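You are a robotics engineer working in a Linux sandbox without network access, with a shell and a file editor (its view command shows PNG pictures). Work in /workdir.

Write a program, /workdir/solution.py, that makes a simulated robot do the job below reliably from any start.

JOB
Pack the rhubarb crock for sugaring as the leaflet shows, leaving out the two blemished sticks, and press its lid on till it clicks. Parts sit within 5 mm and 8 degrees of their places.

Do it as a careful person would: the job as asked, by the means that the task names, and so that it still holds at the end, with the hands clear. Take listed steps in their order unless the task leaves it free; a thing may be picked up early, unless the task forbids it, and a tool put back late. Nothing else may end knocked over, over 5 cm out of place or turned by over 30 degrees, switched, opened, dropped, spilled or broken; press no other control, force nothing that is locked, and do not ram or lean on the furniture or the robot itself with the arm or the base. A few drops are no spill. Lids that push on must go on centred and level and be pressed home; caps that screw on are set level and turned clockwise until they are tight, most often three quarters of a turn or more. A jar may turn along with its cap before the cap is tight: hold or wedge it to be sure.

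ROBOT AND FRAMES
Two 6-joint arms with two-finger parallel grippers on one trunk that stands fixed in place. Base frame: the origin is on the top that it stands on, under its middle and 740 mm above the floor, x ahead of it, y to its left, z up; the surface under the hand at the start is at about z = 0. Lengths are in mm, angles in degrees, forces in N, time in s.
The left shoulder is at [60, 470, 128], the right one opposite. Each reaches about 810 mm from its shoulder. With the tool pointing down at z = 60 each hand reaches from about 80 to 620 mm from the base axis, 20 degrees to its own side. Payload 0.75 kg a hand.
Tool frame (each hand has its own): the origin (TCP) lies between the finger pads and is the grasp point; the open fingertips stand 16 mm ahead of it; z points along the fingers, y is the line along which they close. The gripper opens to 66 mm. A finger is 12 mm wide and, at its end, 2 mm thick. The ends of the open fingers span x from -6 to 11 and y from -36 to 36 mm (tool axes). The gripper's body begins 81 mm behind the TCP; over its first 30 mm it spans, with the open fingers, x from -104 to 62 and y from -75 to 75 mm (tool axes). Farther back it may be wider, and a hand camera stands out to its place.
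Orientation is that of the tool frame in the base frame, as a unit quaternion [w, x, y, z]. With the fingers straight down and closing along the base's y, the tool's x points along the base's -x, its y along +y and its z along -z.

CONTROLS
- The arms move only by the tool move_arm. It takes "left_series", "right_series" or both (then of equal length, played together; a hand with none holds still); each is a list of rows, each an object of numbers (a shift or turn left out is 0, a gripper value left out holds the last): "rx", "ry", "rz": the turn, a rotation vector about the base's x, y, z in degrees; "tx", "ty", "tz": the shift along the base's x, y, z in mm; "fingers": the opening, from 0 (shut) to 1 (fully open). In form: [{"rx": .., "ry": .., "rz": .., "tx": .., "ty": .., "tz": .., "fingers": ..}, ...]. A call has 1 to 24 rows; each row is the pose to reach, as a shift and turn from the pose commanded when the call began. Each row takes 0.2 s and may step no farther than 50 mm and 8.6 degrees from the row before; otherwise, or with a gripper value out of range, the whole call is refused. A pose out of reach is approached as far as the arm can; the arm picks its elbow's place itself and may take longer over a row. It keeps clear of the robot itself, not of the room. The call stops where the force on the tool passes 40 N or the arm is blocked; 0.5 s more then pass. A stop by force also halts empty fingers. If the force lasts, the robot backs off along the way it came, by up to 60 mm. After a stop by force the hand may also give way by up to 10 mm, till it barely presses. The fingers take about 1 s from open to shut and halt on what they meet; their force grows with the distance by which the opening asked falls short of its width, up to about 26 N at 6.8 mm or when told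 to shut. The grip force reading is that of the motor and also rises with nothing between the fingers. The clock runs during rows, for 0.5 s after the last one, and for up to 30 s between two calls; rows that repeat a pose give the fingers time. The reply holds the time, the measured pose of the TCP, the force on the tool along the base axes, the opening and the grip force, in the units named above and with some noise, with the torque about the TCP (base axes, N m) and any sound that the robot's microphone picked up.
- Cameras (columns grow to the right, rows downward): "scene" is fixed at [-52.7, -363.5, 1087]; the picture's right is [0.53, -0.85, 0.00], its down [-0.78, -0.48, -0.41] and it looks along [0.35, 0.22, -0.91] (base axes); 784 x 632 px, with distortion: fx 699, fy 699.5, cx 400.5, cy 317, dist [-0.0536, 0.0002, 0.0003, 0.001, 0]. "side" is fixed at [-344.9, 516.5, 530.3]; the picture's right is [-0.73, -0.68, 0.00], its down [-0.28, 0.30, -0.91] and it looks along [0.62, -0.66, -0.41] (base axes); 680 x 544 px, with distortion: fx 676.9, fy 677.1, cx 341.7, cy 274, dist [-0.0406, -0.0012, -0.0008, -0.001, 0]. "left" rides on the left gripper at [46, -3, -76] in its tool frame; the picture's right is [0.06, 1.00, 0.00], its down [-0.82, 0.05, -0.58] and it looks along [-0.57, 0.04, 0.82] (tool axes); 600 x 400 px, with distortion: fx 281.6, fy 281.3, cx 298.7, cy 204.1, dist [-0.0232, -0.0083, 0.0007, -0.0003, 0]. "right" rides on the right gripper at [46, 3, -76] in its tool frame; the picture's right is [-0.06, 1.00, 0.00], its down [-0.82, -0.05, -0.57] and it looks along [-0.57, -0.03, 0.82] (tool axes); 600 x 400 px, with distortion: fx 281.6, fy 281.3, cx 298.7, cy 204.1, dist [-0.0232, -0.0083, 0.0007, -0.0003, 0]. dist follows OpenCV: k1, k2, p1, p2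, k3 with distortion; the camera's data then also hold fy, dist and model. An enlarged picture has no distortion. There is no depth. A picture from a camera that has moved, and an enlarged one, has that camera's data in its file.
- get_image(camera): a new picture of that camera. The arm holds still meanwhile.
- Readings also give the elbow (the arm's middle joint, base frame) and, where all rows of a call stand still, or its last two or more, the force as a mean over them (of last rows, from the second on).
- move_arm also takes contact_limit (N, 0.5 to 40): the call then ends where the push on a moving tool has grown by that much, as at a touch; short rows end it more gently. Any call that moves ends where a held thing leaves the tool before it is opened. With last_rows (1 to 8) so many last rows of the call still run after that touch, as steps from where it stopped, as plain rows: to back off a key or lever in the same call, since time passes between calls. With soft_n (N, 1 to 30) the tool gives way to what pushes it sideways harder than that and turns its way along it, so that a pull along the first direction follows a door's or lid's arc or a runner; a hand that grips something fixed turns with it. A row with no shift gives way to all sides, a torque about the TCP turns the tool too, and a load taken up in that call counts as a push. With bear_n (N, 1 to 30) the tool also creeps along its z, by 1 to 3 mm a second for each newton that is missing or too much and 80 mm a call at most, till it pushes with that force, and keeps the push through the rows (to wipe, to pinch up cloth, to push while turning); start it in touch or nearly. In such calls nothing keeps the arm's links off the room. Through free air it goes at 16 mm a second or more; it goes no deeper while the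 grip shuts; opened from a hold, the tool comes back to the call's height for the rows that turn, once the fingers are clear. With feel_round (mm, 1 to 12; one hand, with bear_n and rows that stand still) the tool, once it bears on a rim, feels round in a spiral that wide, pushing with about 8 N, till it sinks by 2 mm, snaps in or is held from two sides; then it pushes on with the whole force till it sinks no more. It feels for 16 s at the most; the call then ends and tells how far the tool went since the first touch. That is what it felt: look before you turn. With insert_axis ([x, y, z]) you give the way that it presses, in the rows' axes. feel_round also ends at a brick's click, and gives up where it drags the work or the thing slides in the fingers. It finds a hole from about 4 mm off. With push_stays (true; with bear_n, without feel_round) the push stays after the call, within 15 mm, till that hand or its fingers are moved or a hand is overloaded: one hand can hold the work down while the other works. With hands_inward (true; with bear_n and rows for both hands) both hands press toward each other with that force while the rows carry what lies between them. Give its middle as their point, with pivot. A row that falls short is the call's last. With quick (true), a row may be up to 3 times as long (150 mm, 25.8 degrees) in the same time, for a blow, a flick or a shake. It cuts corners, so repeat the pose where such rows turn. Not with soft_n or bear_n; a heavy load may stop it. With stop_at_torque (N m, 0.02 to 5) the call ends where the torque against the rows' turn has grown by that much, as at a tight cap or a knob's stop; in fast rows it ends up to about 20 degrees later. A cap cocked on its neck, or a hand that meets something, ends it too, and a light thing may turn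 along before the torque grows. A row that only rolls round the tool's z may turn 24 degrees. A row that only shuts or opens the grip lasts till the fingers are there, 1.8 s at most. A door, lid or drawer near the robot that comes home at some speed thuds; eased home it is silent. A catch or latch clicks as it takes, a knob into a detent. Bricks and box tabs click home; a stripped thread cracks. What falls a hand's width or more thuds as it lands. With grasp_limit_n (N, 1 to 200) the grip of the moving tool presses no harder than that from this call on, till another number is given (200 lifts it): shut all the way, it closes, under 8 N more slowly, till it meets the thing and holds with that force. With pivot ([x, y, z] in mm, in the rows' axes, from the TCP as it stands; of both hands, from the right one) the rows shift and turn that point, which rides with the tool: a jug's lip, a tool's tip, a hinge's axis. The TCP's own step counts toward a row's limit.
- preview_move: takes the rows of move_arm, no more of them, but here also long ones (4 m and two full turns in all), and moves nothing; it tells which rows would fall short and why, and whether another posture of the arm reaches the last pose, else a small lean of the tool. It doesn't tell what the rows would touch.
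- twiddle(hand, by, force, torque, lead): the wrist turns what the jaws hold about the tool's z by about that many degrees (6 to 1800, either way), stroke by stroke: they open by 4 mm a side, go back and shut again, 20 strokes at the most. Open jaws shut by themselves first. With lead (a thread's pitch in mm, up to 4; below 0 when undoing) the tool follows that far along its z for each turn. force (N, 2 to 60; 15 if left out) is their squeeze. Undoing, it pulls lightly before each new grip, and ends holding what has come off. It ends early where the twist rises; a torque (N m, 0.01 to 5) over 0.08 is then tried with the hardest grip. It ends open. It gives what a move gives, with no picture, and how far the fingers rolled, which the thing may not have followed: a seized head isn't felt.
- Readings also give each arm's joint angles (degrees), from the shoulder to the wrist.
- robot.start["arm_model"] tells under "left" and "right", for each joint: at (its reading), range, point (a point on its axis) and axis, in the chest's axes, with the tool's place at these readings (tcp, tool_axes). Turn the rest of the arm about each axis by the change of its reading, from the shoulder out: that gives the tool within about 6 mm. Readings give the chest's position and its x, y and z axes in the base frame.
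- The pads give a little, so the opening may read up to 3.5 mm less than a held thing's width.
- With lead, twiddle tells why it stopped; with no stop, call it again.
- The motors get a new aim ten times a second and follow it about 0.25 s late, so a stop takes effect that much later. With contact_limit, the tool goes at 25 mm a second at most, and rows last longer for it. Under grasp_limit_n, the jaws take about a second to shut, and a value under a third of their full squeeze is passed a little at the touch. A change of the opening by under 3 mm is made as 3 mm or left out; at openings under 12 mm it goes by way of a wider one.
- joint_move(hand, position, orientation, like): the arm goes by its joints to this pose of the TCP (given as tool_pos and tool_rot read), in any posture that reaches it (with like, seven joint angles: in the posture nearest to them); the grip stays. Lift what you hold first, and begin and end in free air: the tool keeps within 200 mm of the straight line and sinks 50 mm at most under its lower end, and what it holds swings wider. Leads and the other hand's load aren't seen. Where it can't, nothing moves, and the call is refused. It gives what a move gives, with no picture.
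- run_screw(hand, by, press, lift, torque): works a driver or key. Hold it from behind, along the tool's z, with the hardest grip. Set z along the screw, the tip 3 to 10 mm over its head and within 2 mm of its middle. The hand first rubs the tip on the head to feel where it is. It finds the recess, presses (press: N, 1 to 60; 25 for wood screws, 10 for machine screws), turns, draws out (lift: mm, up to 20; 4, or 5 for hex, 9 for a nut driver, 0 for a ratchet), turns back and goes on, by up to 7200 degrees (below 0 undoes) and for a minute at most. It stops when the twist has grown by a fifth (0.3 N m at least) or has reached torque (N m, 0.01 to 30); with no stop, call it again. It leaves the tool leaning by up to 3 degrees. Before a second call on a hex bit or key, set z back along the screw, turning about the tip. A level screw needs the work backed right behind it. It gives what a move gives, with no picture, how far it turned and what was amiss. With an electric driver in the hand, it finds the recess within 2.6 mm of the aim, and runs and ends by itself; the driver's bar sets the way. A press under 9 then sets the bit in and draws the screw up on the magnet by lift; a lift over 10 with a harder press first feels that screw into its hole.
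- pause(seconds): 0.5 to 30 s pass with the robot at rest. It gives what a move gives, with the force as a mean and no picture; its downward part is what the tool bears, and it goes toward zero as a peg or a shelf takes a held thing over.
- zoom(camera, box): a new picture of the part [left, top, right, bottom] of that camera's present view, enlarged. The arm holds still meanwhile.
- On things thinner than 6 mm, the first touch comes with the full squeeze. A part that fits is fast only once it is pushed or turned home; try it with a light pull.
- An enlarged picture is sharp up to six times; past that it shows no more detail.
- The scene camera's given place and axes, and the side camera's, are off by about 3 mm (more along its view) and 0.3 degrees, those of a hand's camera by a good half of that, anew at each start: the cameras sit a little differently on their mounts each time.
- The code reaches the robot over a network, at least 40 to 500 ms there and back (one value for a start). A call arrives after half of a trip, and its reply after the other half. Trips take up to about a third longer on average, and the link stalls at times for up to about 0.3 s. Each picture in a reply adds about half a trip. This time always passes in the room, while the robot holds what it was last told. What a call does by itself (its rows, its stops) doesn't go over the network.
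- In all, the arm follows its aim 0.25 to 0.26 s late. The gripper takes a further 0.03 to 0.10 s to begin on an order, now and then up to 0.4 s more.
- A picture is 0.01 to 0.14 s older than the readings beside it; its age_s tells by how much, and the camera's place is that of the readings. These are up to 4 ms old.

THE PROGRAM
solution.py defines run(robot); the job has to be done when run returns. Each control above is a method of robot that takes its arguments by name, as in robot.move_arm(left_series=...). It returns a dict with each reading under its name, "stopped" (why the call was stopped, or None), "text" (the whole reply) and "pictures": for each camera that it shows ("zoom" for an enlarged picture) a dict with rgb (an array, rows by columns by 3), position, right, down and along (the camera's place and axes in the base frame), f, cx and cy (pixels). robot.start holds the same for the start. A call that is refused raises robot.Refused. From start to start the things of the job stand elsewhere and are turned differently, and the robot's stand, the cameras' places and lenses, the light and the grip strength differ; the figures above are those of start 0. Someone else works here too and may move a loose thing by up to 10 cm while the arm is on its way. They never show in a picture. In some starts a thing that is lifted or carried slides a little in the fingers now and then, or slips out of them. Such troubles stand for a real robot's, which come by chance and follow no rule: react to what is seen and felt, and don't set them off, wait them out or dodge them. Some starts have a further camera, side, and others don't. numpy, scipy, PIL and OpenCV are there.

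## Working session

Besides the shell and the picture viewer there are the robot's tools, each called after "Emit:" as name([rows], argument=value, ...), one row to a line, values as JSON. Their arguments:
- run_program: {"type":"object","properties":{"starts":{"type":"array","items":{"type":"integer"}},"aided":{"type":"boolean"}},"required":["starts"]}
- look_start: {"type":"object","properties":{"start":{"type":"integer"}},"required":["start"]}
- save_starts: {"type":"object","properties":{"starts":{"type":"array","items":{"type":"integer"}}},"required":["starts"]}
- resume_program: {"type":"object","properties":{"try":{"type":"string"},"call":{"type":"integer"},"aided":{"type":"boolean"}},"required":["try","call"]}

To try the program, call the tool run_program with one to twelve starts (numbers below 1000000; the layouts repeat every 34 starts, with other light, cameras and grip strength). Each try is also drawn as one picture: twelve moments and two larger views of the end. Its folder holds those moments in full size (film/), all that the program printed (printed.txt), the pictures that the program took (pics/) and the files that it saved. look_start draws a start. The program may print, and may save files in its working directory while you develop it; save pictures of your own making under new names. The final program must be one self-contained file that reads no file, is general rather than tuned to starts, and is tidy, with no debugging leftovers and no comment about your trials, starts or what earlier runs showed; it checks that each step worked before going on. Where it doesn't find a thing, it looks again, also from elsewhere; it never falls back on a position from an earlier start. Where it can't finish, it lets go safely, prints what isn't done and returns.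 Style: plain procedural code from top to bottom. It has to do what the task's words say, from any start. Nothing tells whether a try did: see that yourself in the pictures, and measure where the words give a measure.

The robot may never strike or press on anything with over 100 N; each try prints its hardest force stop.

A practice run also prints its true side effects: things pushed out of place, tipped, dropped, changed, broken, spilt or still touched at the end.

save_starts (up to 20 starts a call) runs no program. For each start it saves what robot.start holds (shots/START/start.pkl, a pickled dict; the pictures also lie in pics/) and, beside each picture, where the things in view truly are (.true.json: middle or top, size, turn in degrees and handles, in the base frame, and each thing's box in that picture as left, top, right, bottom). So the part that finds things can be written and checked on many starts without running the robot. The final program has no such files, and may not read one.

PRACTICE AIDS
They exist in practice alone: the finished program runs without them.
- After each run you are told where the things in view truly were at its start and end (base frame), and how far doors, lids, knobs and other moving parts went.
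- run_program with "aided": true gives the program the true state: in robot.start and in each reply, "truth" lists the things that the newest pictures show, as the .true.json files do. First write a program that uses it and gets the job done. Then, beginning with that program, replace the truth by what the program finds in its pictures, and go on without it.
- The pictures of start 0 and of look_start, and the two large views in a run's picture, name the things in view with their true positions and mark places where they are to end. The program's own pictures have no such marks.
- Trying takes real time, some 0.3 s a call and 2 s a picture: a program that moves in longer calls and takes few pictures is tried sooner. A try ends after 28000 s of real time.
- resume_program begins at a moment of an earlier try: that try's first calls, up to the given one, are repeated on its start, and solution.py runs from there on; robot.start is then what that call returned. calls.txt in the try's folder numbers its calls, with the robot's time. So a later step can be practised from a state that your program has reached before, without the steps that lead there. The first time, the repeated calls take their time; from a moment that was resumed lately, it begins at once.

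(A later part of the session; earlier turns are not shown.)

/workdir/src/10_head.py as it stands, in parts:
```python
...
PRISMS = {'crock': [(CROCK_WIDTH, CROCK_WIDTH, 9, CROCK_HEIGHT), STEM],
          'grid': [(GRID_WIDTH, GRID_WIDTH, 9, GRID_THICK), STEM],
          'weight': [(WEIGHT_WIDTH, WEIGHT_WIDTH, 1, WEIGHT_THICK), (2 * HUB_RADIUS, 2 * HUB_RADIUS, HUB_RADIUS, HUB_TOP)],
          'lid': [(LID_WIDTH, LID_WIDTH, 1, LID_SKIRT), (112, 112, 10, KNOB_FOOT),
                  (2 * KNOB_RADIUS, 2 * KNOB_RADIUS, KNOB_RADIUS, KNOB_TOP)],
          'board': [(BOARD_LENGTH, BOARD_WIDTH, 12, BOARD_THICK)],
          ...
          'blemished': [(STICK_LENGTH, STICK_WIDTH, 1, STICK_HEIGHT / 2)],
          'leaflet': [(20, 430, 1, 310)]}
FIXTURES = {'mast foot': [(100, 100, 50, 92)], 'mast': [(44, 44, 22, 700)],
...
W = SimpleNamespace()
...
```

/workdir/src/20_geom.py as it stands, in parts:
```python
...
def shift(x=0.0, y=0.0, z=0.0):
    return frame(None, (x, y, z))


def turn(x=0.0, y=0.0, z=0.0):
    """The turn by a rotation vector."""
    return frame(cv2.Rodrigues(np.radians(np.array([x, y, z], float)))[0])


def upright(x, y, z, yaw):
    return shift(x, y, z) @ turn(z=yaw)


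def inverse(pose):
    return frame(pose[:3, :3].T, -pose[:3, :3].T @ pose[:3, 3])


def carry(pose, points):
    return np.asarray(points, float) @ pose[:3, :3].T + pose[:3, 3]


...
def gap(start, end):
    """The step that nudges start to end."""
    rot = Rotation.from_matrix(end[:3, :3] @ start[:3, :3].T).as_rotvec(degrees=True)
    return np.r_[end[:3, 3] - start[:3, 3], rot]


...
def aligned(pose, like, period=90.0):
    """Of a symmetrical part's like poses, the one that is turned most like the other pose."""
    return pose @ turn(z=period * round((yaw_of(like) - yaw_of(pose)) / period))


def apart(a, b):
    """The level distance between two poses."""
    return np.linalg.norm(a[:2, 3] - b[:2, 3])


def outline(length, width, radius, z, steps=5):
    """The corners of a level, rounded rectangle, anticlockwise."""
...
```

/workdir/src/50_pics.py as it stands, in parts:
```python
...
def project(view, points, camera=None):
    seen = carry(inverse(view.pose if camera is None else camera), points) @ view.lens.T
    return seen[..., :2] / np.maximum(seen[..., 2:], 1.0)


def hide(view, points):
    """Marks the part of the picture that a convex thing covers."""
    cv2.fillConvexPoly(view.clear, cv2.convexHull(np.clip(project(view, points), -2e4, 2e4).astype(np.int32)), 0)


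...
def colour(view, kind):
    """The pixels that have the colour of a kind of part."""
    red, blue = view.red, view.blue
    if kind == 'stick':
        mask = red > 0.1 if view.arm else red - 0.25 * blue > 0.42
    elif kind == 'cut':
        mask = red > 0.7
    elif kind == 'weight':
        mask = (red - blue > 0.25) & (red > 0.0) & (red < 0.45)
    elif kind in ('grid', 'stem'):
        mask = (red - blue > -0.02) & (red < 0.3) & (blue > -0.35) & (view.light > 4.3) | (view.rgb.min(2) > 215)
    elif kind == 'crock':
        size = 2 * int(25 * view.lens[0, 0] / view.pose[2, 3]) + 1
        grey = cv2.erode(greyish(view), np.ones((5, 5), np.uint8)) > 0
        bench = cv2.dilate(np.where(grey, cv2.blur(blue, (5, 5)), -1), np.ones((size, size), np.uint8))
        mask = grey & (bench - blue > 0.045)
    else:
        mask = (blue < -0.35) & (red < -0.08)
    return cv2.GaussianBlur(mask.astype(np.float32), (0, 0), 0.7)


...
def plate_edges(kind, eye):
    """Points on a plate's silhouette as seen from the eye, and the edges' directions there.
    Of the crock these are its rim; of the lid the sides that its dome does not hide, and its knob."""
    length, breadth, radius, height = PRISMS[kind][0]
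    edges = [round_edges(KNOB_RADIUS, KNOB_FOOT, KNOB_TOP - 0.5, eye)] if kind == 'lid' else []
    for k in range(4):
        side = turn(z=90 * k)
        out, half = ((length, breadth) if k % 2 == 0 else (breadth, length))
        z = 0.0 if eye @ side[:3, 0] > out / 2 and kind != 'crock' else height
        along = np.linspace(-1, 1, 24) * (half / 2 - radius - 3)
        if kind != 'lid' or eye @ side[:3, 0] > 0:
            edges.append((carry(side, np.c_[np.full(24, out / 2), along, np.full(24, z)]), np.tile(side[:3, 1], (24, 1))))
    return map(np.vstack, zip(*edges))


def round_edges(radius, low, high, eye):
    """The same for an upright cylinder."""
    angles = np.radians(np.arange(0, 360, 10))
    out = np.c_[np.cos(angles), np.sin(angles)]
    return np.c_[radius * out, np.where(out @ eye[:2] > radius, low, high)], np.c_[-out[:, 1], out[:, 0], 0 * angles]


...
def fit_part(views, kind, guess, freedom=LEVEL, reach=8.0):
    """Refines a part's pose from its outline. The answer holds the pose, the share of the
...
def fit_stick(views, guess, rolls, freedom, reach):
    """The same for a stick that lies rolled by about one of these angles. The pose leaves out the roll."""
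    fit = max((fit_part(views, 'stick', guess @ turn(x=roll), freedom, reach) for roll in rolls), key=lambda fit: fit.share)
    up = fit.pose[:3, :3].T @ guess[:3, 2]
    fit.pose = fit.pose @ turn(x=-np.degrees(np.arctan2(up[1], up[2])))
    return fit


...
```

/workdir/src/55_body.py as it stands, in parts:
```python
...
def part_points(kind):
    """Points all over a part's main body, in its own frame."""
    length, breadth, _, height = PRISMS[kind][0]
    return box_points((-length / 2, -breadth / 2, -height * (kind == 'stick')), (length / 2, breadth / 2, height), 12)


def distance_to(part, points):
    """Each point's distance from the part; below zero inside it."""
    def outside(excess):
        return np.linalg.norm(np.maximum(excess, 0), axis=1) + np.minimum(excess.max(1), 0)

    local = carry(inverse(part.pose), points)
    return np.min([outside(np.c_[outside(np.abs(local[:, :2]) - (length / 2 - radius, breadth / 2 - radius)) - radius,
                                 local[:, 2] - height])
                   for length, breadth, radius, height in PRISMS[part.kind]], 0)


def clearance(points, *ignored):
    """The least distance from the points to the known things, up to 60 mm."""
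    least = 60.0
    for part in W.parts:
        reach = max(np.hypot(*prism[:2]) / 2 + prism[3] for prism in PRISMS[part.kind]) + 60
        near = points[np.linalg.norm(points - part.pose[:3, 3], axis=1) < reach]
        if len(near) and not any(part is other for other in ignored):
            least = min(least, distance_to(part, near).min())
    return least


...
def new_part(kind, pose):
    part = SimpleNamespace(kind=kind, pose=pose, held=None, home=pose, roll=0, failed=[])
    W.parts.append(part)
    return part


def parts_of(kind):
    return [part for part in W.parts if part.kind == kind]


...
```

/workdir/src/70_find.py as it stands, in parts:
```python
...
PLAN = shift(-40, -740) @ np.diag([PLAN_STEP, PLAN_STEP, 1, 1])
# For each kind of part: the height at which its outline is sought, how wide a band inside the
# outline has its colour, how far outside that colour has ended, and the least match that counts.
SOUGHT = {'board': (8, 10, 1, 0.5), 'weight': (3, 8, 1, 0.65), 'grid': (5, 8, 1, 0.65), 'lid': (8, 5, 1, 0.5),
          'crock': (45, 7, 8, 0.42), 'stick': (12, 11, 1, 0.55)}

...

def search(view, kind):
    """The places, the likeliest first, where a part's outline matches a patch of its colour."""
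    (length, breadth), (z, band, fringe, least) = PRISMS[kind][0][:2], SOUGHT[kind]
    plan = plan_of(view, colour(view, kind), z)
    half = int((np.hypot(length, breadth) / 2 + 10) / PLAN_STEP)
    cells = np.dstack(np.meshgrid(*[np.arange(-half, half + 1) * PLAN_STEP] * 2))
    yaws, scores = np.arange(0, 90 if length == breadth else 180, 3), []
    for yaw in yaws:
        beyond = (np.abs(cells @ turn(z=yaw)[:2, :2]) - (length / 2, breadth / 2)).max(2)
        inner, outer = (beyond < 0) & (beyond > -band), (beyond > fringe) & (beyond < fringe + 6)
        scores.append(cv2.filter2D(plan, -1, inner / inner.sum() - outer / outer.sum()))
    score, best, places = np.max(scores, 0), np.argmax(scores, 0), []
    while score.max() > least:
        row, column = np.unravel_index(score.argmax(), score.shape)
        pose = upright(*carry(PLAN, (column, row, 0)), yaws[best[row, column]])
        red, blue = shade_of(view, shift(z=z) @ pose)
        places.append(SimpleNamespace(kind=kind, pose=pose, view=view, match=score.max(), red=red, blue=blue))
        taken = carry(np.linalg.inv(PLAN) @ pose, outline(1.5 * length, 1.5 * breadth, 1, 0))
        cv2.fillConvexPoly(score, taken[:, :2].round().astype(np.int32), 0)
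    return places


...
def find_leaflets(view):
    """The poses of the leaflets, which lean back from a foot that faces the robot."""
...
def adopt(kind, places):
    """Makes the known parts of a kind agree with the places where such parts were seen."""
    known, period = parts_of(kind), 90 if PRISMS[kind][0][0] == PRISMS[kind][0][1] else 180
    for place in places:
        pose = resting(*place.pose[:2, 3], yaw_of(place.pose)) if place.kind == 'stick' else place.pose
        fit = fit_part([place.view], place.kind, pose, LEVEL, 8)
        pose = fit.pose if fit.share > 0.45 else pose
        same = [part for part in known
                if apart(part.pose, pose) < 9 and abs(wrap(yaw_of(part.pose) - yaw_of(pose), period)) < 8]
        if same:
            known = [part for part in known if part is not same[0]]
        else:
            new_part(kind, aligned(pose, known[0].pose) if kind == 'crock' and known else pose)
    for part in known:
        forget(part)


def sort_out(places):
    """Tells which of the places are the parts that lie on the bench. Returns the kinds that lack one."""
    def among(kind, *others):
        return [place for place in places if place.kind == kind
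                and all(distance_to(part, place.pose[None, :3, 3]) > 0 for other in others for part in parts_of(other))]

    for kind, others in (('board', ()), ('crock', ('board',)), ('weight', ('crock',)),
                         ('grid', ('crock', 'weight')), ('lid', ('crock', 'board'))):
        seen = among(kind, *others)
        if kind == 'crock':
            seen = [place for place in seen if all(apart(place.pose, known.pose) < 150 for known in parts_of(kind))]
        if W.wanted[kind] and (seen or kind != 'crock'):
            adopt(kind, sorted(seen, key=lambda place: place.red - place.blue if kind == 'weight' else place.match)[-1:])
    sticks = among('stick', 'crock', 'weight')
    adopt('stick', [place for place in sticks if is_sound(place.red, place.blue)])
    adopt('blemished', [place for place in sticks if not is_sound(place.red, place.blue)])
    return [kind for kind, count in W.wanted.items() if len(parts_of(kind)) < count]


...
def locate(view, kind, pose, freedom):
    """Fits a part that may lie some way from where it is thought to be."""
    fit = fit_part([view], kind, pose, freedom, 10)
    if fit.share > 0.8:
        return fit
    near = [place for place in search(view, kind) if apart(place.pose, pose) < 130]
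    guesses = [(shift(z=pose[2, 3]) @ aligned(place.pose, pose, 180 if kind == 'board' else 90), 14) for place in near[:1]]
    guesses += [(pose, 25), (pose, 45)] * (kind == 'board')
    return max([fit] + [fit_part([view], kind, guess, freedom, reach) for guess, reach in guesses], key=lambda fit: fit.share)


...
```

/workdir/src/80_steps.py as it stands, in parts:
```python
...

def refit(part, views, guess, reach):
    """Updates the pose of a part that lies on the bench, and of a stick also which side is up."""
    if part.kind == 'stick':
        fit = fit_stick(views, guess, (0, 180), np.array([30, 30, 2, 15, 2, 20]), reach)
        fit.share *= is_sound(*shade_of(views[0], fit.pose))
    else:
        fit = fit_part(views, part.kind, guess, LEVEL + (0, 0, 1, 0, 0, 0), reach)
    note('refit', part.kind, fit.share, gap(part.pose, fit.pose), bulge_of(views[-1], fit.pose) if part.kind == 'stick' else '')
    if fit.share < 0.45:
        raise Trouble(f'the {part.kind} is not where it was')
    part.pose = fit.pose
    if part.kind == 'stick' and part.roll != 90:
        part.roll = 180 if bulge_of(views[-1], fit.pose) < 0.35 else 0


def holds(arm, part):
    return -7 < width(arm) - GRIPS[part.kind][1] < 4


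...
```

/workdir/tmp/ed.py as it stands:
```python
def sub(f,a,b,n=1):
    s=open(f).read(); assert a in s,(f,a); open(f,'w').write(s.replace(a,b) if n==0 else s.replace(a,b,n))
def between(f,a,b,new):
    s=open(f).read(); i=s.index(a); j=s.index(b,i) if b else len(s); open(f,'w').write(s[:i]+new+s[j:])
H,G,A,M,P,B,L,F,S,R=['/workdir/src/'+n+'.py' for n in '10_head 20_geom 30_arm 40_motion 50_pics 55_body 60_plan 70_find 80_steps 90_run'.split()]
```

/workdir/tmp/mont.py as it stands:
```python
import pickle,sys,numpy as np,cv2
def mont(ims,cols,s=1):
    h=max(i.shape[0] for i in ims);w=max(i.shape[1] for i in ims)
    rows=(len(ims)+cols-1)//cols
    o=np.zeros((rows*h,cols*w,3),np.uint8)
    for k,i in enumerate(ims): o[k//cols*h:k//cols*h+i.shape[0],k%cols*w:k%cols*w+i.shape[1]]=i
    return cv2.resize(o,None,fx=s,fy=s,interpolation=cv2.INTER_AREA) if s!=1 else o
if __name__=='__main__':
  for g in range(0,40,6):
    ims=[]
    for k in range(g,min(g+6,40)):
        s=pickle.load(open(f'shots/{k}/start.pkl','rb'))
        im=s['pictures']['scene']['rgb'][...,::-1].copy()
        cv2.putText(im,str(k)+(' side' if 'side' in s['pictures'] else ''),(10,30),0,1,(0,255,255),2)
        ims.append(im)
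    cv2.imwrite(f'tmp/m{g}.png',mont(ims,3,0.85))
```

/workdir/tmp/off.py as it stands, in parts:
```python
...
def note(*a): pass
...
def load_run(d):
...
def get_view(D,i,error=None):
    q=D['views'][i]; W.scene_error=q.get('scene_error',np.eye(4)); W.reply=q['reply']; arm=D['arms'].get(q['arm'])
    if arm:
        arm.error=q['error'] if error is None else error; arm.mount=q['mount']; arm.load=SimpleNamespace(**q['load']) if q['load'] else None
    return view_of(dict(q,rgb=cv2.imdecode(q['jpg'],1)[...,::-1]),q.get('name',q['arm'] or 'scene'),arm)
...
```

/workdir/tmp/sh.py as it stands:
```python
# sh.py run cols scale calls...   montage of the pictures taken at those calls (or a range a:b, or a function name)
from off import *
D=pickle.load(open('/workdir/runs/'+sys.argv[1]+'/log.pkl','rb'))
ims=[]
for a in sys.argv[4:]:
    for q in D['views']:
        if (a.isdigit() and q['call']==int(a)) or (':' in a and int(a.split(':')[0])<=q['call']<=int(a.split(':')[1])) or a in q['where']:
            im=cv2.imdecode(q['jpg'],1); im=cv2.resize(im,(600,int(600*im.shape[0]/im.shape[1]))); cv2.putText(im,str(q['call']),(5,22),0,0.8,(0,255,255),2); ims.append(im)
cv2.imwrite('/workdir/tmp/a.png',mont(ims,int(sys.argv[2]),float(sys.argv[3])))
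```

View /workdir/tmp/a.png

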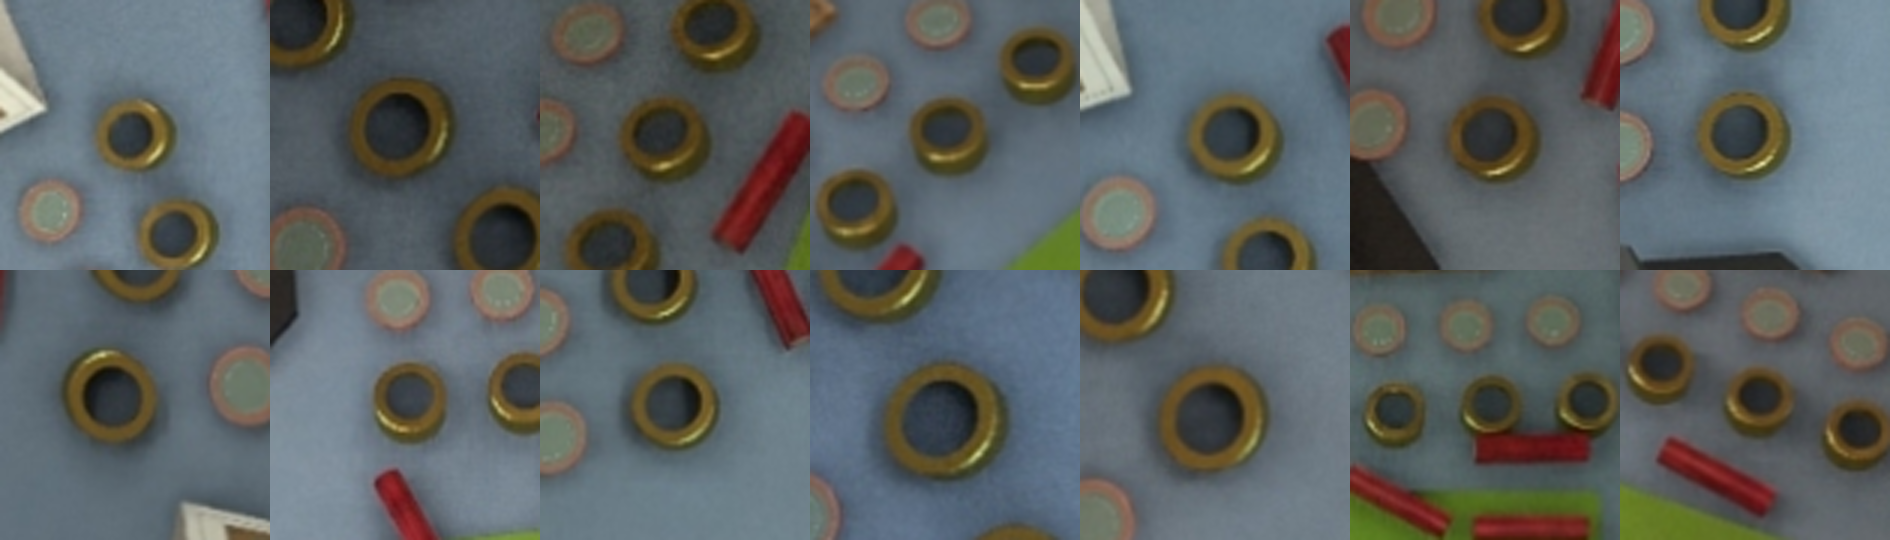

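```bash
cd /workdir/tmp && python3 - <<'E'
exec(open('/workdir/tmp/ed.py').read())
sub(H,"""          'leaflet': [(20, 430, 1, 310)]}""","""          'band': [(52, 52, 26, 21)], 'leaflet': [(20, 430, 1, 310)]}""")
sub(P,"""    elif kind == 'weight':
""","""    elif kind == 'band':
        mask = (blue < -0.2) & (red > -0.05) & (red < 0.33)
    elif kind == 'weight':
""")
sub(P,"""    length, breadth, radius, height = PRISMS[kind][0]
    edges = [round""","""    length, breadth, radius, height = PRISMS[kind][0]
    if kind == 'band':
        return round_edges(radius, 0, height - 2, eye)
    edges = [round""")
between(B,"def distance_to(","def clearance(",'''def outside(excess):
    """The distance from a box, from the amounts by which a point exceeds it along each axis."""
    return np.linalg.norm(np.maximum(excess, 0), axis=-1) + np.minimum(excess.max(-1), 0)


def beyond(prism, places):
    """How far, in plan, each place lies outside a prism's outline."""
    length, breadth, radius, _ = prism
    return outside(np.abs(places) - (length / 2 - radius, breadth / 2 - radius)) - radius


def distance_to(part, points):
    """Each point's distance from the part; below zero inside it."""
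    local = carry(inverse(part.pose), points)
    return np.min([outside(np.c_[beyond(prism, local[:, :2]), local[:, 2] - prism[3]]) for prism in PRISMS[part.kind]], 0)


''')
sub(F,"""'stick': (12, 11, 1, 0.55)}""","""'stick': (12, 11, 1, 0.55), 'band': (14, 8, 2, 0.5)}""")
sub(F,"""    yaws, scores = np.arange(0, 90 if length == breadth else 180, 3), []
    for yaw in yaws:
        beyond = (np.abs(cells @ turn(z=yaw)[:2, :2]) - (length / 2, breadth / 2)).max(2)
        inner, outer = (beyond < 0) & (beyond > -band), (beyond > fringe) & (beyond < fringe + 6)
""","""    yaws, scores = np.arange(0, period_of(kind), 3), []
    for yaw in yaws:
        out = beyond(PRISMS[kind][0], cells @ turn(z=yaw)[:2, :2])
        inner, outer = (out < 0) & (out > -border), (out > fringe) & (out < fringe + 6)
""")
sub(F,"(z, band, fringe, least)","(z, border, fringe, least)")
sub(F,"how wide a band inside the","how wide a border inside the")
sub(F,"def search(view, kind):",'''def period_of(kind):
    """The least turn that leaves a part's outline as it was."""
    length, breadth, radius, _ = PRISMS[kind][0]
    return 180 if length > breadth else 90 if length > 2 * radius else 1


def search(view, kind):''')
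sub(F,"known, period = parts_of(kind), 90 if PRISMS[kind][0][0] == PRISMS[kind][0][1] else 180","known, period = parts_of(kind), period_of(kind)")
sub(F,"aligned(place.pose, pose, 180 if kind == 'board' else 90)","aligned(place.pose, pose, period_of(kind))")
sub(F,"""    sticks = among('stick', 'crock', 'weight')
""","""    adopt('band', among('band', 'board', 'crock', 'weight', 'grid', 'lid'))
    sticks = among('stick', 'crock', 'weight')
""")
E
cat > t37.py <<'E'
from off import *
import os,time
ims=[]
for d in sorted(glob.glob('/workdir/runs/01[1234]*')):
    D=load_run(d)
    i=[i for i,q in enumerate(D['views']) if q.get('name',q['arm'] or 'scene')=='scene']
    if not i: continue
    v=get_view(D,i[0])
    W.parts=[]; W.wanted={'board': 1, 'crock': 1, 'grid': 1, 'stick': 8, 'weight': 1, 'lid': 1}
    for pose in find_leaflets(v): new_part('leaflet',pose)
    for leaflet in parts_of('leaflet'): hide(v, carry(leaflet.pose, part_points('leaflet')))
    t0=time.time()
    places=[p for kind in SOUGHT for p in search(v,kind)]
    miss=sort_out(places)
    T={}
    for n,name,k,r in D['log']:
        for t in r.get('truth',[]) or []:
            if 'band' in t['name'] and not any(np.hypot(*(np.array(c[:2])-t['centre'][:2]))<60 for c in T): T[tuple(t['centre'])]=t
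    out=[]
    for b in parts_of('band'):
        p=b.pose[:2,3]; e=min([p-c[:2] for c in T]+[p],key=np.linalg.norm)
        out.append('(%.0f %.0f)'%tuple(e))
    print(d[-8:],miss,len(T),' '.join(out),[round(float(p.match),2) for p in places if p.kind=='band'],[round(float(p.match),2) for p in places if p.kind=='crock'][:2],round(time.time()-t0,1))
E
python3 t37.py
```

```text
start102 [] 0 (193 302) (232 496) (326 498) (276 302) (326 590) (359 302) (443 301) [0.71, 0.71, 0.69, 0.68, 0.67, 0.67, 0.66] [0.87] 4.2
start103 [] 0 (234 510) (194 313) (326 509) (277 313) (360 313) (443 313) [0.85, 0.85, 0.83, 0.82, 0.81, 0.77] [0.98] 4.1
start104 [] 0 (248 344) (289 629) (381 536) (289 537) (331 344) (380 628) (414 345) (497 345) [0.88, 0.86, 0.86, 0.85, 0.85, 0.83, 0.81, 0.75] [0.94] 4.2
start105 [] 1 (165 1) (82 1) (-1 1) (-84 1) [0.87, 0.85, 0.83, 0.81] [0.76] 4.0
start106 [] 0 (187 351) (270 351) (353 350) (437 349) (322 546) [0.75, 0.75, 0.71, 0.68, 0.61] [0.93] 4.1
start107 ['lid'] 0 (270 548) (362 548) (229 353) (312 353) (395 353) (478 352) [0.8, 0.75, 0.73, 0.7, 0.68, 0.67] [0.91] 4.0
start108 [] 0 (221 600) (315 602) (182 406) (265 406) (348 406) (431 406) [0.85, 0.82, 0.82, 0.78, 0.77, 0.73] [0.95] 3.8
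start109 [] 0 (228 540) (320 540) (320 632) (189 347) (272 347) (354 347) (438 347) [0.78, 0.74, 0.73, 0.72, 0.71, 0.68, 0.66] [0.99] 3.8
start110 [] 1 (-8 -13) (-90 -13) (-52 180) (75 -13) (40 180) (157 -13) (40 272) [0.75, 0.75, 0.75, 0.71, 0.71, 0.69, 0.55] [0.96] 3.9
start111 [] 0 (310 536) (218 537) (348 349) (265 349) (182 349) (431 350) (308 636) (218 629) [0.79, 0.79, 0.77, 0.77, 0.77, 0.75, 0.74, 0.72, 0.52] [0.96] 4.0
start112 [] 0 (187 338) (270 337) (352 336) (320 528) (435 335) [0.73, 0.7, 0.68, 0.66, 0.65] [0.93] 3.7
start113 [] 1 (-46 200) (-84 4) (47 201) (-1 4) (82 5) (165 6) (-78 248) [0.85, 0.85, 0.82, 0.81, 0.78, 0.76, 0.52] [0.79] 3.7
start136 [] 4 (-41 196) (33 196) (-6 3) (-6 3) (-7 3) (-7 3) [0.79, 0.78, 0.76, 0.74, 0.73, 0.7] [0.91] 3.7
start137 [] 4 (35 198) (-3 3) (-3 4) (-37 290) (-37 198) (-4 3) (-4 3) [0.78, 0.78, 0.76, 0.74, 0.74, 0.72, 0.68] [0.96] 3.9
start138 [] 4 (4 -4) (-37 190) (-29 189) (4 -4) (4 -4) (4 -4) (-36 286) [0.86, 0.86, 0.84, 0.83, 0.79, 0.74, 0.54] [0.96] 3.8
start139 [] 4 (-2 0) (-2 0) (-2 0) (-2 1) [0.84, 0.81, 0.81, 0.77] [0.72] 3.9
start141 [] 4 (6 6) (6 6) (6 6) (-41 205) [0.88, 0.87, 0.87, 0.53] [0.85] 3.7
start142 [] 4 (-0 1) (-1 1) (39 195) (-33 195) (-2 1) (-2 1) (40 288) (-33 288) [0.93, 0.89, 0.87, 0.86, 0.85, 0.78, 0.62, 0.61] [0.92] 3.9
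start143 [] 4 (-3 -3) (-3 -3) (-3 -3) (-3 -3) (-40 186) (34 186) (35 279) (-41 278) [0.72, 0.68, 0.66, 0.66, 0.66, 0.66, 0.62, 0.62] [0.97] 4.0
start147 [] 4 (-2 -11) (38 184) (-2 -12) (-36 182) (-3 -12) (-2 -12) [0.82, 0.81, 0.8, 0.78, 0.74, 0.72] [0.77] 3.7
start149 [] 4 (15 7) (15 6) (-17 200) (-27 200) (-16 293) (-26 292) (15 6) (15 6) [0.91, 0.88, 0.88, 0.85, 0.84, 0.84, 0.83, 0.79] [0.89] 3.8
start155 [] 3 (4 -4) (4 -4) (4 -4) (-78 -4) (-33 188) (-42 191) (-33 276) (-42 280) [0.92, 0.92, 0.91, 0.91, 0.87, 0.87, 0.85, 0.84] [0.91] 3.9
start159 ['lid'] 4 (-3 2) (-4 1) (-4 3) (-4 2) (41 191) (32 190) (39 284) (32 283) [0.75, 0.74, 0.7, 0.69, 0.67, 0.67, 0.64, 0.63] [0.92] 3.8
start164 [] 4 (39 188) (2 1) (1 0) (1 0) (-31 194) (0 -1) (-35 279) [0.69, 0.69, 0.68, 0.66, 0.65, 0.64, 0.62] [0.74] 3.9
start170 ['lid'] 4 (2 1) (2 2) (39 189) (-36 195) (2 2) (-37 280) (39 286) (2 2) [0.85, 0.82, 0.8, 0.8, 0.8, 0.77, 0.77, 0.75] [0.92] 3.9
start183 [] 4 (6 -1) (-27 193) (6 -2) (-37 193) (-27 286) (6 -1) (6 -2) [0.92, 0.88, 0.88, 0.86, 0.86, 0.84, 0.79] [0.93] 4.0
start189 [] 4 (37 202) (-37 202) (-3 6) (-41 288) (-3 6) (-3 7) (-2 7) (37 296) [0.77, 0.75, 0.74, 0.72, 0.7, 0.67, 0.65, 0.56] [0.87] 4.0
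start193 [] 4 (1 -1) (41 196) (-36 188) (39 281) (1 -1) (1 -1) (-36 280) (1 -1) [0.7, 0.69, 0.69, 0.68, 0.67, 0.67, 0.66, 0.64] [0.99] 3.8
start171 [] 4 (-3 -10) (37 182) (-3 -10) (-37 182) (-3 -10) (-37 274) (-3 -10) (36 274) [0.89, 0.87, 0.87, 0.85, 0.84, 0.83, 0.79, 0.78] [0.95] 3.7
start174 [] 4 (38 192) (-33 194) (0 -4) (1 -3) (0 -3) (1 -2) (-37 282) [0.82, 0.81, 0.78, 0.77, 0.73, 0.71, 0.65] [0.96] 3.6
start181 [] 4 (2 8) (-41 205) (-32 203) (1 8) (1 8) (1 8) [0.85, 0.83, 0.82, 0.82, 0.77, 0.73] [0.77] 3.5
start182 [] 4 (-2 -19) (-3 -19) (-2 -19) (-3 -19) (-40 174) (34 174) (34 266) (-39 267) [0.91, 0.9, 0.9, 0.9, 0.86, 0.85, 0.85, 0.84] [0.92] 3.7
start187 ['lid'] 4 (-33 198) (3 3) (3 3) (39 198) (4 3) (4 4) [0.77, 0.77, 0.77, 0.73, 0.72, 0.7] [0.9] 3.8
start197 [] 4 (1 1) (-41 194) (-31 194) (0 1) (-41 287) (-30 288) (-0 0) (-0 0) [0.87, 0.86, 0.86, 0.85, 0.85, 0.84, 0.81, 0.77] [0.87] 3.8
start198 [] 4 (-6 4) (35 199) (-6 4) (-6 4) (-6 4) (-36 203) [0.9, 0.9, 0.87, 0.82, 0.78, 0.57] [0.82] 3.8
start200 [] 4 (-2 4) (-2 4) (37 199) (-3 4) (-35 199) (-36 291) (-3 5) (35 288) [0.92, 0.9, 0.89, 0.88, 0.87, 0.86, 0.78, 0.52] [0.87, 0.45] 3.8
start202 ['lid'] 4 (3 1) (4 0) (6 -0) (4 0) (-33 186) (-34 279) (41 196) (41 288) [0.75, 0.75, 0.75, 0.74, 0.71, 0.69, 0.67, 0.63] [0.97] 3.7
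start223 [] 4 (-0 4) (-0 4) (-1 4) (-39 193) (36 193) (0 4) (-39 286) (36 285) [0.7, 0.7, 0.7, 0.69, 0.69, 0.68, 0.65, 0.64] [0.83] 3.8
```

```bash
cd /workdir && for d in runs/013* runs/014*; do echo -n "$(basename $d): "; grep -A3 -E "^[0-9]+ stick (left|right)" $d/dev.txt >/dev/null; python3 - $d <<'E'
import sys,re,numpy as np
L=open(sys.argv[1]+'/dev.txt').read().split('\n'); out=[]; want=None
for l in L:
    w=l.split()
    if len(w)>2 and w[1]=='stick' and w[2] in('left','right'): want=w[2][0]
    if want and len(w)>2 and w[1]=='refit':
        g=[float(x) for x in re.search(r'\[(.*)\]',l).group(1).split()]
        out.append('%s%.0f%s'%(want if want=='l' else '',np.hypot(*g[:2]),'' if float(w[3])>0.7 else '(%s)'%w[3])); want=None
print(' '.join(out))
E
done
```

```text
013_start170: 2 3 2 2(0.68) l2 3(0.65) l2 3 l5 1(0.67) l8(0.5) 3
013_start183: 3 3 5 3 l3 4 l3 5 l4(0.69) 6 2 l4 7
013_start189: 2 3 2 l0(0.68) 9 l0(0.7) 7 l10 9 l6(0.64) 7(0.68) l9(0.65) 9 1 l12 10 l10 9 2
013_start193: 3 2(0.66) 3 3 l2 3 l7 4 l2 l2 4 2(0.69) l1 4
014_start171: 4 l4 8 5 1 l10(0.69) 8 l2 9 l4(0.69) 9 l2(0.59) 7 l6(0.53) 4 1
014_start174: 1 8 1 2 l3(0.65) 5 l12 2 l4(0.57) 0(0.7) l16 3 l3(0.67) 4 l3 5
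014_start181: 3 4 4(0.7) 6(0.67) l2 5 4 l2 1(0.66) l1 2(0.7) l2(0.65) 2(0.68)
014_start182: 2 3 4 l1 3 l2 3 l5 2 l3 3 l7(0.45) l5(0.59) 5
014_start187: 3 2(0.68) 2 4(0.65) 2 2 l3 3 l5(0.65) 5 l7(0.61) 4 2 2 1
014_start197: 2(0.7) 2 0 2 l2 5(0.66) l5 5 l2(0.69) 5(0.7) l2 5 3(0.66)
014_start198: 1 2 0(0.64) 1 1(0.64) 4(0.53) l2(0.66) 1 l1(0.68) 1 10(0.57) 2 3
014_start200: 2 3 3(0.7) 2(0.7) 2 1 l0(0.7) 3(0.7) l2 4(0.7) l2(0.63) 2 2(0.67)
014_start202: 3 2 l2 3 l2(0.66) 3 l2(0.69) 2 l4 3 l5(0.54) 2 1 l7 3
014_start223: 2(0.69) 1 2 l1 3(0.69) l3 3(0.68) l6 3 l4(0.66) 3(0.69) l7 5
```

```bash
cd /workdir/tmp && python3 sh.py 014_start202 3 0.8 361:366 && cp a.png b.png && cat > t38.py <<'E'
from off import *
import os,time
old=colour
def newc(view,kind):
    if kind=='stick' and view.arm:
        return cv2.GaussianBlur(((view.red>0.1)&((view.red>0.33)|(view.blue>-0.25))).astype(np.float32),(0,0),0.7)
    return old(view,kind)
res=[]
for d in sorted(glob.glob('/workdir/runs/014*')):
    D=load_run(d); W.parts=[]
    for i,q in enumerate(D['views']):
        if q['where'][:3]==['look','look_at','take']:
            v=get_view(D,i)
            T=[t for t in q['reply'].get('truth',[])] if 0 else [t for n,name,k,r in D['log'] if n==q['call'] for t in r.get('truth',[])]
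            T=[t for t in T if t['name'].startswith('sound')]
            if not T: continue
            c=v.lens[:2,2]*0+np.array(v.rgb.shape[1::-1])/2
            t=min(T,key=lambda t:np.linalg.norm(project(v,np.array(t['centre'],float))-c))
            if np.linalg.norm(project(v,np.array(t['centre'],float))-c)>120: continue
            g=upright(*t['centre'],t['yaw'])
            r=[]
            for f in (old,newc):
                colour=f
                fit=max((fit_stick([v],g@turn(z=a),(0,180),np.array([30,30,2,15,2,20]),20) for a in (0,)),key=lambda f:f.share); r.append(fit)
            res.append((d[-3:],q['call'],r[0].share,r[1].share,np.linalg.norm(gap(r[0].pose,r[1].pose)[:3])))
R=np.array([r[2:] for r in res]); print(len(R),R.mean(0),np.percentile(R,(2,10,50,90),axis=0))
for r in res:
    if abs(r[2]-r[3])>0.05 or r[4]>0.7 or r[2]<0.55: print(r[:2],np.array(r[2:]))
E
python3 t38.py
```

```text
276 [0.74 0.74 0.  ] [[0.55 0.55 0.  ]
 [0.64 0.64 0.  ]
 [0.74 0.74 0.  ]
 [0.83 0.83 0.  ]]
('174', 242) [0.54 0.54 0.  ]
('174', 244) [0.47 0.47 0.  ]
('174', 354) [0.54 0.54 0.  ]
('182', 378) [0.48 0.48 0.  ]
('198', 211) [0.49 0.49 0.  ]
('202', 361) [0.54 0.54 0.  ]
```

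View /workdir/tmp/b.png

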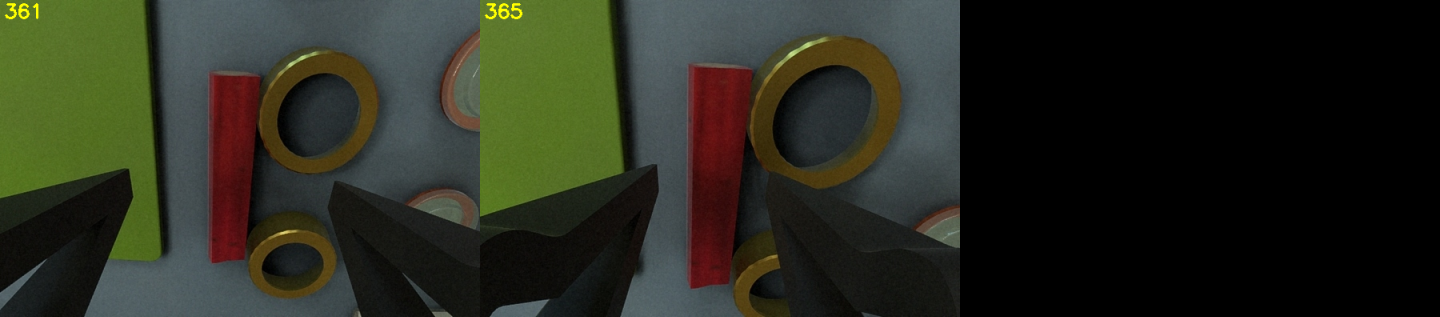

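```bash
cd /workdir/tmp && sed -i 's/                colour=f/                sys.modules["off"].colour=f/' t38.py && python3 t38.py
```

```text
276 [0.74 0.77 2.23] [[0.55 0.52 0.  ]
 [0.64 0.64 0.  ]
 [0.74 0.78 1.06]
 [0.83 0.88 5.36]]
('171', 50) [0.7  0.78 3.05]
('171', 52) [0.8  0.69 7.12]
('171', 86) [0.82 0.86 1.88]
('171', 107) [0.71 0.85 2.58]
('171', 109) [0.85 0.9  4.73]
('171', 165) [0.76 0.81 3.46]
('171', 167) [0.77 0.86 4.1 ]
('171', 190) [0.71 0.8  2.93]
('171', 193) [0.79 0.88 1.31]
('171', 211) [0.8  0.83 5.2 ]
('171', 213) [0.83 0.84 5.61]
('171', 239) [0.66 0.55 5.78]
('171', 243) [0.75 0.74 1.37]
('171', 265) [0.74 0.87 2.75]
('171', 269) [0.85 0.88 5.37]
('171', 314) [0.72 0.86 2.99]
('171', 316) [0.83 0.88 5.28]
('171', 356) [0.56 0.54 1.59]
('171', 375) [0.7  0.81 6.99]
('171', 402) [0.69 0.78 2.21]
('171', 404) [0.76 0.76 1.43]
('171', 427) [0.7  0.84 3.04]
('171', 429) [0.82 0.86 5.06]
('174', 51) [0.76 0.78 3.57]
('174', 53) [0.8  0.76 4.79]
('174', 76) [0.74 0.8  0.32]
('174', 95) [0.76 0.84 3.79]
('174', 97) [0.82 0.84 5.02]
('174', 146) [0.63 0.78 8.6 ]
('174', 148) [0.73 0.83 5.14]
('174', 164) [0.78 0.86 3.35]
('174', 166) [0.85 0.86 6.83]
('174', 193) [0.74 0.87 2.7 ]
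('174', 197) [0.77 0.9  2.14]
('174', 215) [0.73 0.84 2.85]
('174', 217) [0.85 0.85 4.15]
('174', 242) [0.54 0.53 0.22]
('174', 244) [0.47 0.51 1.8 ]
('174', 263) [0.67 0.74 6.55]
('174', 265) [0.76 0.68 6.33]
('174', 289) [0.7  0.51 4.7 ]
('174', 291) [0.7  0.61 2.97]
('174', 313) [0.71 0.73 6.11]
('174', 315) [0.8  0.73 5.36]
('174', 354) [0.54 0.54 0.  ]
('174', 416) [0.72 0.85 3.12]
('174', 418) [0.81 0.83 3.59]
('181', 371) [0.74 0.89 0.21]
('181', 375) [0.79 0.9  0.95]
('182', 74) [0.78 0.89 0.01]
('182', 77) [0.85 0.95 0.04]
('182', 124) [0.87 0.93 0.04]
('182', 177) [0.71 0.81 3.69]
('182', 181) [0.82 0.8  5.5 ]
('182', 209) [0.74 0.82 0.39]
('182', 213) [0.72 0.81 0.59]
('182', 231) [0.72 0.87 3.49]
('182', 233) [0.82 0.87 4.69]
('182', 257) [0.69 0.85 3.52]
('182', 261) [0.81 0.9  0.64]
('182', 281) [0.73 0.83 2.83]
('182', 285) [0.76 0.83 5.7 ]
('182', 354) [0.7  0.82 4.58]
('182', 356) [0.82 0.81 4.95]
('182', 378) [0.48 0.58 3.23]
('182', 387) [0.58 0.65 0.56]
('182', 389) [0.58 0.66 0.22]
('182', 405) [0.76 0.85 3.25]
('182', 409) [0.69 0.77 5.32]
('187', 87) [0.68 0.86 3.99]
('187', 91) [0.84 0.83 7.11]
('187', 143) [0.68 0.86 0.9 ]
('187', 145) [0.86 0.95 0.35]
('187', 169) [0.79 0.87 0.29]
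('187', 172) [0.91 0.9  0.75]
('187', 190) [0.73 0.84 5.06]
('187', 193) [0.88 0.9  6.43]
('187', 229) [0.7  0.8  1.17]
('187', 231) [0.79 0.9  1.58]
('187', 251) [0.67 0.84 3.48]
('187', 255) [0.83 0.85 4.65]
('187', 280) [0.67 0.83 0.6 ]
('187', 283) [0.82 0.89 1.89]
('187', 299) [0.7  0.87 3.26]
('187', 302) [0.85 0.89 4.02]
('187', 367) [ 0.9   0.48 25.3 ]
('187', 371) [0.91 0.86 3.04]
('197', 51) [0.64 0.69 0.44]
('197', 80) [0.75 0.9  0.18]
('197', 82) [0.82 0.96 0.41]
('197', 156) [0.72 0.87 3.64]
('197', 158) [0.89 0.91 3.67]
('197', 192) [0.72 0.88 3.66]
('197', 194) [0.82 0.94 1.13]
('197', 210) [0.64 0.83 7.11]
('197', 212) [0.75 0.77 4.81]
('197', 235) [0.69 0.79 7.9 ]
('197', 237) [0.69 0.83 4.16]
('197', 260) [0.69 0.78 4.61]
('197', 264) [0.77 0.74 6.96]
('197', 322) [0.66 0.79 3.77]
('197', 378) [0.66 0.82 3.15]
('197', 380) [0.76 0.84 4.08]
('198', 121) [0.63 0.74 3.55]
('198', 124) [0.79 0.76 7.48]
('198', 153) [0.74 0.83 2.56]
('198', 156) [0.66 0.74 5.07]
('198', 183) [0.57 0.63 8.03]
('198', 187) [0.7  0.63 3.66]
('198', 211) [0.49 0.49 0.  ]
('198', 240) [0.62 0.63 4.13]
('198', 242) [0.73 0.73 5.21]
('198', 263) [0.69 0.78 4.85]
('198', 265) [0.78 0.81 4.43]
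('198', 306) [0.72 0.71 2.35]
('198', 308) [0.7  0.67 2.83]
('198', 325) [0.75 0.82 3.24]
('198', 327) [0.8  0.83 4.01]
('198', 353) [0.56 0.66 5.65]
('198', 355) [0.88 0.84 0.95]
('198', 387) [0.75 0.79 2.16]
('200', 80) [0.76 0.87 2.23]
('200', 82) [0.8  0.94 0.1 ]
('200', 180) [0.75 0.78 7.31]
('200', 184) [0.83 0.87 5.46]
('200', 308) [0.72 0.88 3.68]
('200', 310) [0.79 0.93 0.92]
('200', 329) [0.73 0.71 2.11]
('200', 400) [0.66 0.81 3.91]
('200', 404) [0.78 0.86 5.99]
('202', 52) [0.65 0.72 0.63]
('202', 56) [0.83 0.93 0.34]
('202', 142) [0.72 0.87 3.2 ]
('202', 144) [0.82 0.93 1.99]
('202', 161) [0.72 0.81 4.18]
('202', 164) [0.82 0.86 4.02]
('202', 190) [0.63 0.69 4.91]
('202', 194) [0.76 0.7  6.62]
('202', 212) [0.74 0.82 2.98]
('202', 215) [0.8  0.85 3.8 ]
('202', 244) [0.67 0.84 2.46]
('202', 247) [0.75 0.9  0.92]
('202', 263) [0.74 0.82 4.12]
('202', 267) [0.81 0.87 4.01]
('202', 290) [0.75 0.83 0.99]
('202', 294) [0.75 0.88 0.33]
('202', 313) [0.74 0.84 3.64]
('202', 315) [0.8  0.84 4.74]
('202', 361) [0.54 0.58 0.1 ]
('202', 365) [0.6  0.65 0.06]
('202', 385) [0.9  0.78 3.97]
('202', 388) [0.95 0.85 2.98]
('202', 463) [0.75 0.9  4.04]
('202', 465) [0.82 0.91 3.46]
('223', 79) [0.72 0.84 2.04]
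('223', 82) [0.84 0.81 4.41]
('223', 167) [0.69 0.87 4.67]
('223', 169) [0.77 0.9  1.16]
('223', 185) [0.68 0.74 7.55]
('223', 187) [0.8  0.8  3.54]
('223', 213) [ 0.64  0.51 13.65]
('223', 217) [0.65 0.49 9.  ]
('223', 237) [0.67 0.77 3.08]
('223', 241) [0.74 0.82 3.09]
('223', 283) [0.66 0.71 4.4 ]
('223', 285) [0.73 0.74 4.01]
('223', 344) [0.63 0.71 3.69]
('223', 346) [0.76 0.72 4.8 ]
('223', 388) [0.68 0.7  2.57]
('223', 390) [0.8  0.78 4.13]
```

```bash
cd /workdir/tmp && python3 - <<'E'
exec(open('/workdir/tmp/ed.py').read())
sub(S,"def holds(arm, part):",'''def refit_neighbours(part, view, planned):
    """Measures the things next to a part in the same picture, so that the room for the fingers is known.
    They may be off by as much as the part itself was."""
    points, offset = carry(part.pose, part_points(part.kind)), shift(*gap(planned, part.pose)[:2])
    for other in [other for other in W.parts if other.kind in NEIGHBOURS and other is not part]:
        if np.abs(beyond(PRISMS[other.kind][0], carry(inverse(other.pose), points)[:, :2])).min() < 35:
            guesses = [other.pose] + [offset @ other.pose] * (3 < apart(planned, part.pose) < 25)
            fit = max((fit_part([view], NEIGHBOURS[other.kind], guess, np.array([10, 10, 0, 0, 0, 0.3]), 7)
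                       for guess in guesses), key=lambda fit: fit.share)
            note('neighbour', other.kind, fit.share, gap(other.pose, fit.pose)[:2])
            if fit.share > 0.3:
                other.pose = fit.pose


def holds(arm, part):''')
sub(S,"def refit(part, views, guess, reach):","""# The low things that may be in a finger's way, each with the shape that is fitted to it.
NEIGHBOURS = {'board': 'board', 'band': 'band', 'stick': 'stick', 'blemished': 'stick'}


def refit(part, views, guess, reach):""")
E
cat > t39.py <<'E'
from off import *
import off
KIND={'rhubarb board':'board','sound rhubarb stick':'stick','blemished rhubarb stick':'blemished','screw band':'band'}
res=[]; rng=np.random.default_rng(0); cur=[]
off.note=lambda *a: cur.append(a)
for d in sorted(glob.glob('/workdir/runs/014*')):
    D=load_run(d); last=-9
    for i,q in enumerate(D['views']):
        if q['where'][:3]==['look','look_at','take']:
            first=q['call']-last>8; last=q['call']
            if not first: continue
            v=get_view(D,i); W.parts=[]
            T=[t for n,name,k,r in D['log'] if n==q['call'] for t in r.get('truth',[]) if t['name'] in KIND]
            S_=[t for t in T if t['name'].startswith('sound')]
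            if not S_: continue
            c=np.array(v.rgb.shape[1::-1])/2
            t=min(S_,key=lambda t:np.linalg.norm(project(v,np.array(t['centre'],float))-c))
            if np.linalg.norm(project(v,np.array(t['centre'],float))-c)>120: continue
            o=shift(*rng.normal(0,4,2))
            for u in T:
                k=KIND[u['name']]
                p=upright(*u['centre'],u['yaw']) if k in('stick','blemished') else upright(*u['centre'][:2],0,u['yaw'])
                if k=='board' and u['size'][0]<u['size'][1]: p=p@turn(z=90)
                part=new_part(k,o@p); part.true=p
                if u is t: me=part
            planned=me.pose
            fit=fit_stick([v],me.pose,(0,180),np.array([30,30,2,15,2,20]),20); me.pose=fit.pose; e0=gap(me.true,me.pose)[:2]
            before={id(p):p.pose for p in W.parts}; cur.clear()
            refit_neighbours(me,v,planned)
            j=0
            for p in W.parts:
                if p is me: continue
                pts=carry(me.pose,part_points('stick'))
                if np.abs(beyond(PRISMS[p.kind][0],carry(inverse(before[id(p)]),pts)[:,:2])).min()<35:
                    a=np.abs(beyond(PRISMS[p.kind][0],carry(inverse(p.pose),pts)[:,:2])); pts0=carry(me.true,part_points('stick'))
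                    b=beyond(PRISMS[p.kind][0],carry(inverse(p.true),carry(shift(*-e0),pts))[:,:2]); a=beyond(PRISMS[p.kind][0],carry(inverse(p.pose),pts)[:,:2])
                    m=np.abs(b)<35
                    res.append((d[-3:],q['call'],p.kind,cur[j][2],np.abs(a-b)[m].max() if m.any() else 0)); j+=1
for k in ('board','band','stick','blemished'):
    R=np.array([r[3:] for r in res if r[2]==k]); print(k,len(R),'share',np.percentile(R[:,0],(0,10,50,90)),'err when accepted',np.percentile(R[R[:,0]>0.3,1],(50,90,100)),'rejected',(R[:,0]<=0.3).sum())
print([(r[0],r[1],r[2],round(float(r[3]),2),round(float(r[4]),1)) for r in res if r[4]>3.5 and r[3]>0.3][:15])
E
python3 t39.py
```

```text
Traceback (most recent call last):
  File "/workdir/tmp/t39.py", line 29, in <module>
    refit_neighbours(me,v,planned)
    ~~~~~~~~~~~~~~~~^^^^^^^^^^^^^^
  File "<string>", line 1187, in refit_neighbours
TypeError: can't multiply sequence by non-int of type 'numpy.bool'
```

```bash
cd /workdir/tmp && python3 - <<'E'
exec(open('/workdir/tmp/ed.py').read())
sub(S,"guesses = [other.pose] + [offset @ other.pose] * (3 < apart(planned, part.pose) < 25)","guesses = (other.pose, offset @ other.pose) if apart(planned, part.pose) < 25 else (other.pose,)")
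E
python3 t39.py
```

```text
board 100 share [0.   0.   0.49 0.68] err when accepted [1.18 2.37 5.34] rejected 11
band 14 share [0.63 0.82 0.95 0.98] err when accepted [0.41 1.51 3.33] rejected 0
stick 31 share [0.   0.   0.52 0.78] err when accepted [ 1.66  4.83 15.47] rejected 11
blemished 33 share [0.42 0.48 0.68 0.87] err when accepted [1.78 4.44 5.76] rejected 0
[('171', 86, 'board', 0.39, 5.3), ('171', 190, 'stick', 0.44, 3.8), ('171', 190, 'blemished', 0.82, 3.7), ('181', 452, 'blemished', 0.46, 5.5), ('182', 177, 'blemished', 0.9, 4.6), ('182', 231, 'blemished', 0.8, 5.8), ('182', 405, 'blemished', 0.63, 4.8), ('187', 229, 'blemished', 0.45, 3.8), ('187', 299, 'stick', 0.78, 4.5), ('187', 367, 'stick', 0.51, 8.3), ('198', 211, 'stick', 0.52, 15.5), ('223', 167, 'blemished', 0.66, 3.9)]
```

```bash
cd /workdir && grep -h "descend" runs/013*/dev.txt runs/014*/dev.txt | grep -v " None " | cut -c1-170 | head -40; grep -h "descend" runs/013*/dev.txt runs/014*/dev.txt | wc -l
```

```text
150 descend stopped in row 3 (right hand): the force on the tool changed [-1.1  1.8 -7.2 -0.   0.   0.1] [-2.8, -1.9, 0.6] 37.6
151 descend stopped in row 2 (right hand): the force on the tool changed [-2.2  0.3 -7.7 -0.5  0.5  0.1] [-1.3, -1.7, 2.0] 38.0
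246 descend stopped in row 1 (left hand): the force on the tool changed  [ -3.6  -0.5 -19.3   0.1   0.   -0. ] [5.3, -5.1, 0.5] 38.0
359 descend stopped in row 3 (left hand): the force on the tool changed  [ -0.4   1.3 -14.2   0.1   0.2   0.4] [-0.2, 1.6, 2.2] 37.7
360 descend stopped in row 2 (left hand): the force on the tool changed  [ -0.6   1.4 -14.1   0.1   0.3   0.9] [-2.4, 2.7, 5.4] 37.7
31 descend stopped in row 3 (right hand): the force on the tool changed [  3.    0.5 -25.5   0.5  -0.2  -0.3] [-2.8, -3.9, -5.7] 9.0
32 descend stopped in row 2 (right hand): the force on the tool changed [  1.2   1.7 -24.6   0.5  -0.2  -0. ] [-8.6, -11.1, -4.5] 9.0
58 descend stopped in row 3 (right hand): the force on the tool changed [  0.3  -1.  -23.9   0.6  -0.5  -0.4] [1.5, 1.9, -1.8] 9.0
59 descend stopped in row 2 (right hand): the force on the tool changed [  0.9  -0.2 -23.7   0.4  -0.3  -0.2] [-10.3, -12.6, -3.9] 9.0
82 descend stopped in row 3 (right hand): the force on the tool changed [  0.9  -1.6 -25.6   0.2  -0.3  -0.1] [-5.9, -7.3, -4.2] 9.0
83 descend stopped in row 4 (right hand): the force on the tool changed [  1.1  -0.8 -11.7   0.5  -0.4  -0. ] [-0.3, 0.2, -3.3] 9.0
119 descend stopped in row 4 (right hand): the force on the tool changed [  1.   -0.8 -20.9   0.1  -0.2  -0.1] [3.4, 3.5, 0.8] 9.0
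294 descend stopped in row 1 (left hand): the force on the tool changed  [-0.1  0.1 -2.1  0.   0.   0. ] [4.0, -4.4, 0.0] 37.9
593 descend stopped in row 3 (right hand): the force on the tool changed [  0.   -1.5 -27.6   0.1  -0.   -0.1] [6.3, 9.8, 2.1] 28.6
333 descend stopped in row 1 (left hand): the force on the tool changed  [  7.2  -0.2 -13.6  -0.6  -0.4  -0.3] [9.3, -9.5, 1.1] 37.8
334 descend stopped in row 3 (left hand): the force on the tool changed  [ 1.1 -1.6 -2.  -0.3 -0.2 -0.2] [4.6, -3.7, -1.1] 37.8
240 descend stopped in row 4 (left hand): the force on the tool changed  [ 0.9 -1.2 -0.  -0.1 -0.1 -0.1] [0.5, 0.4, 1.7] 37.9
460
```

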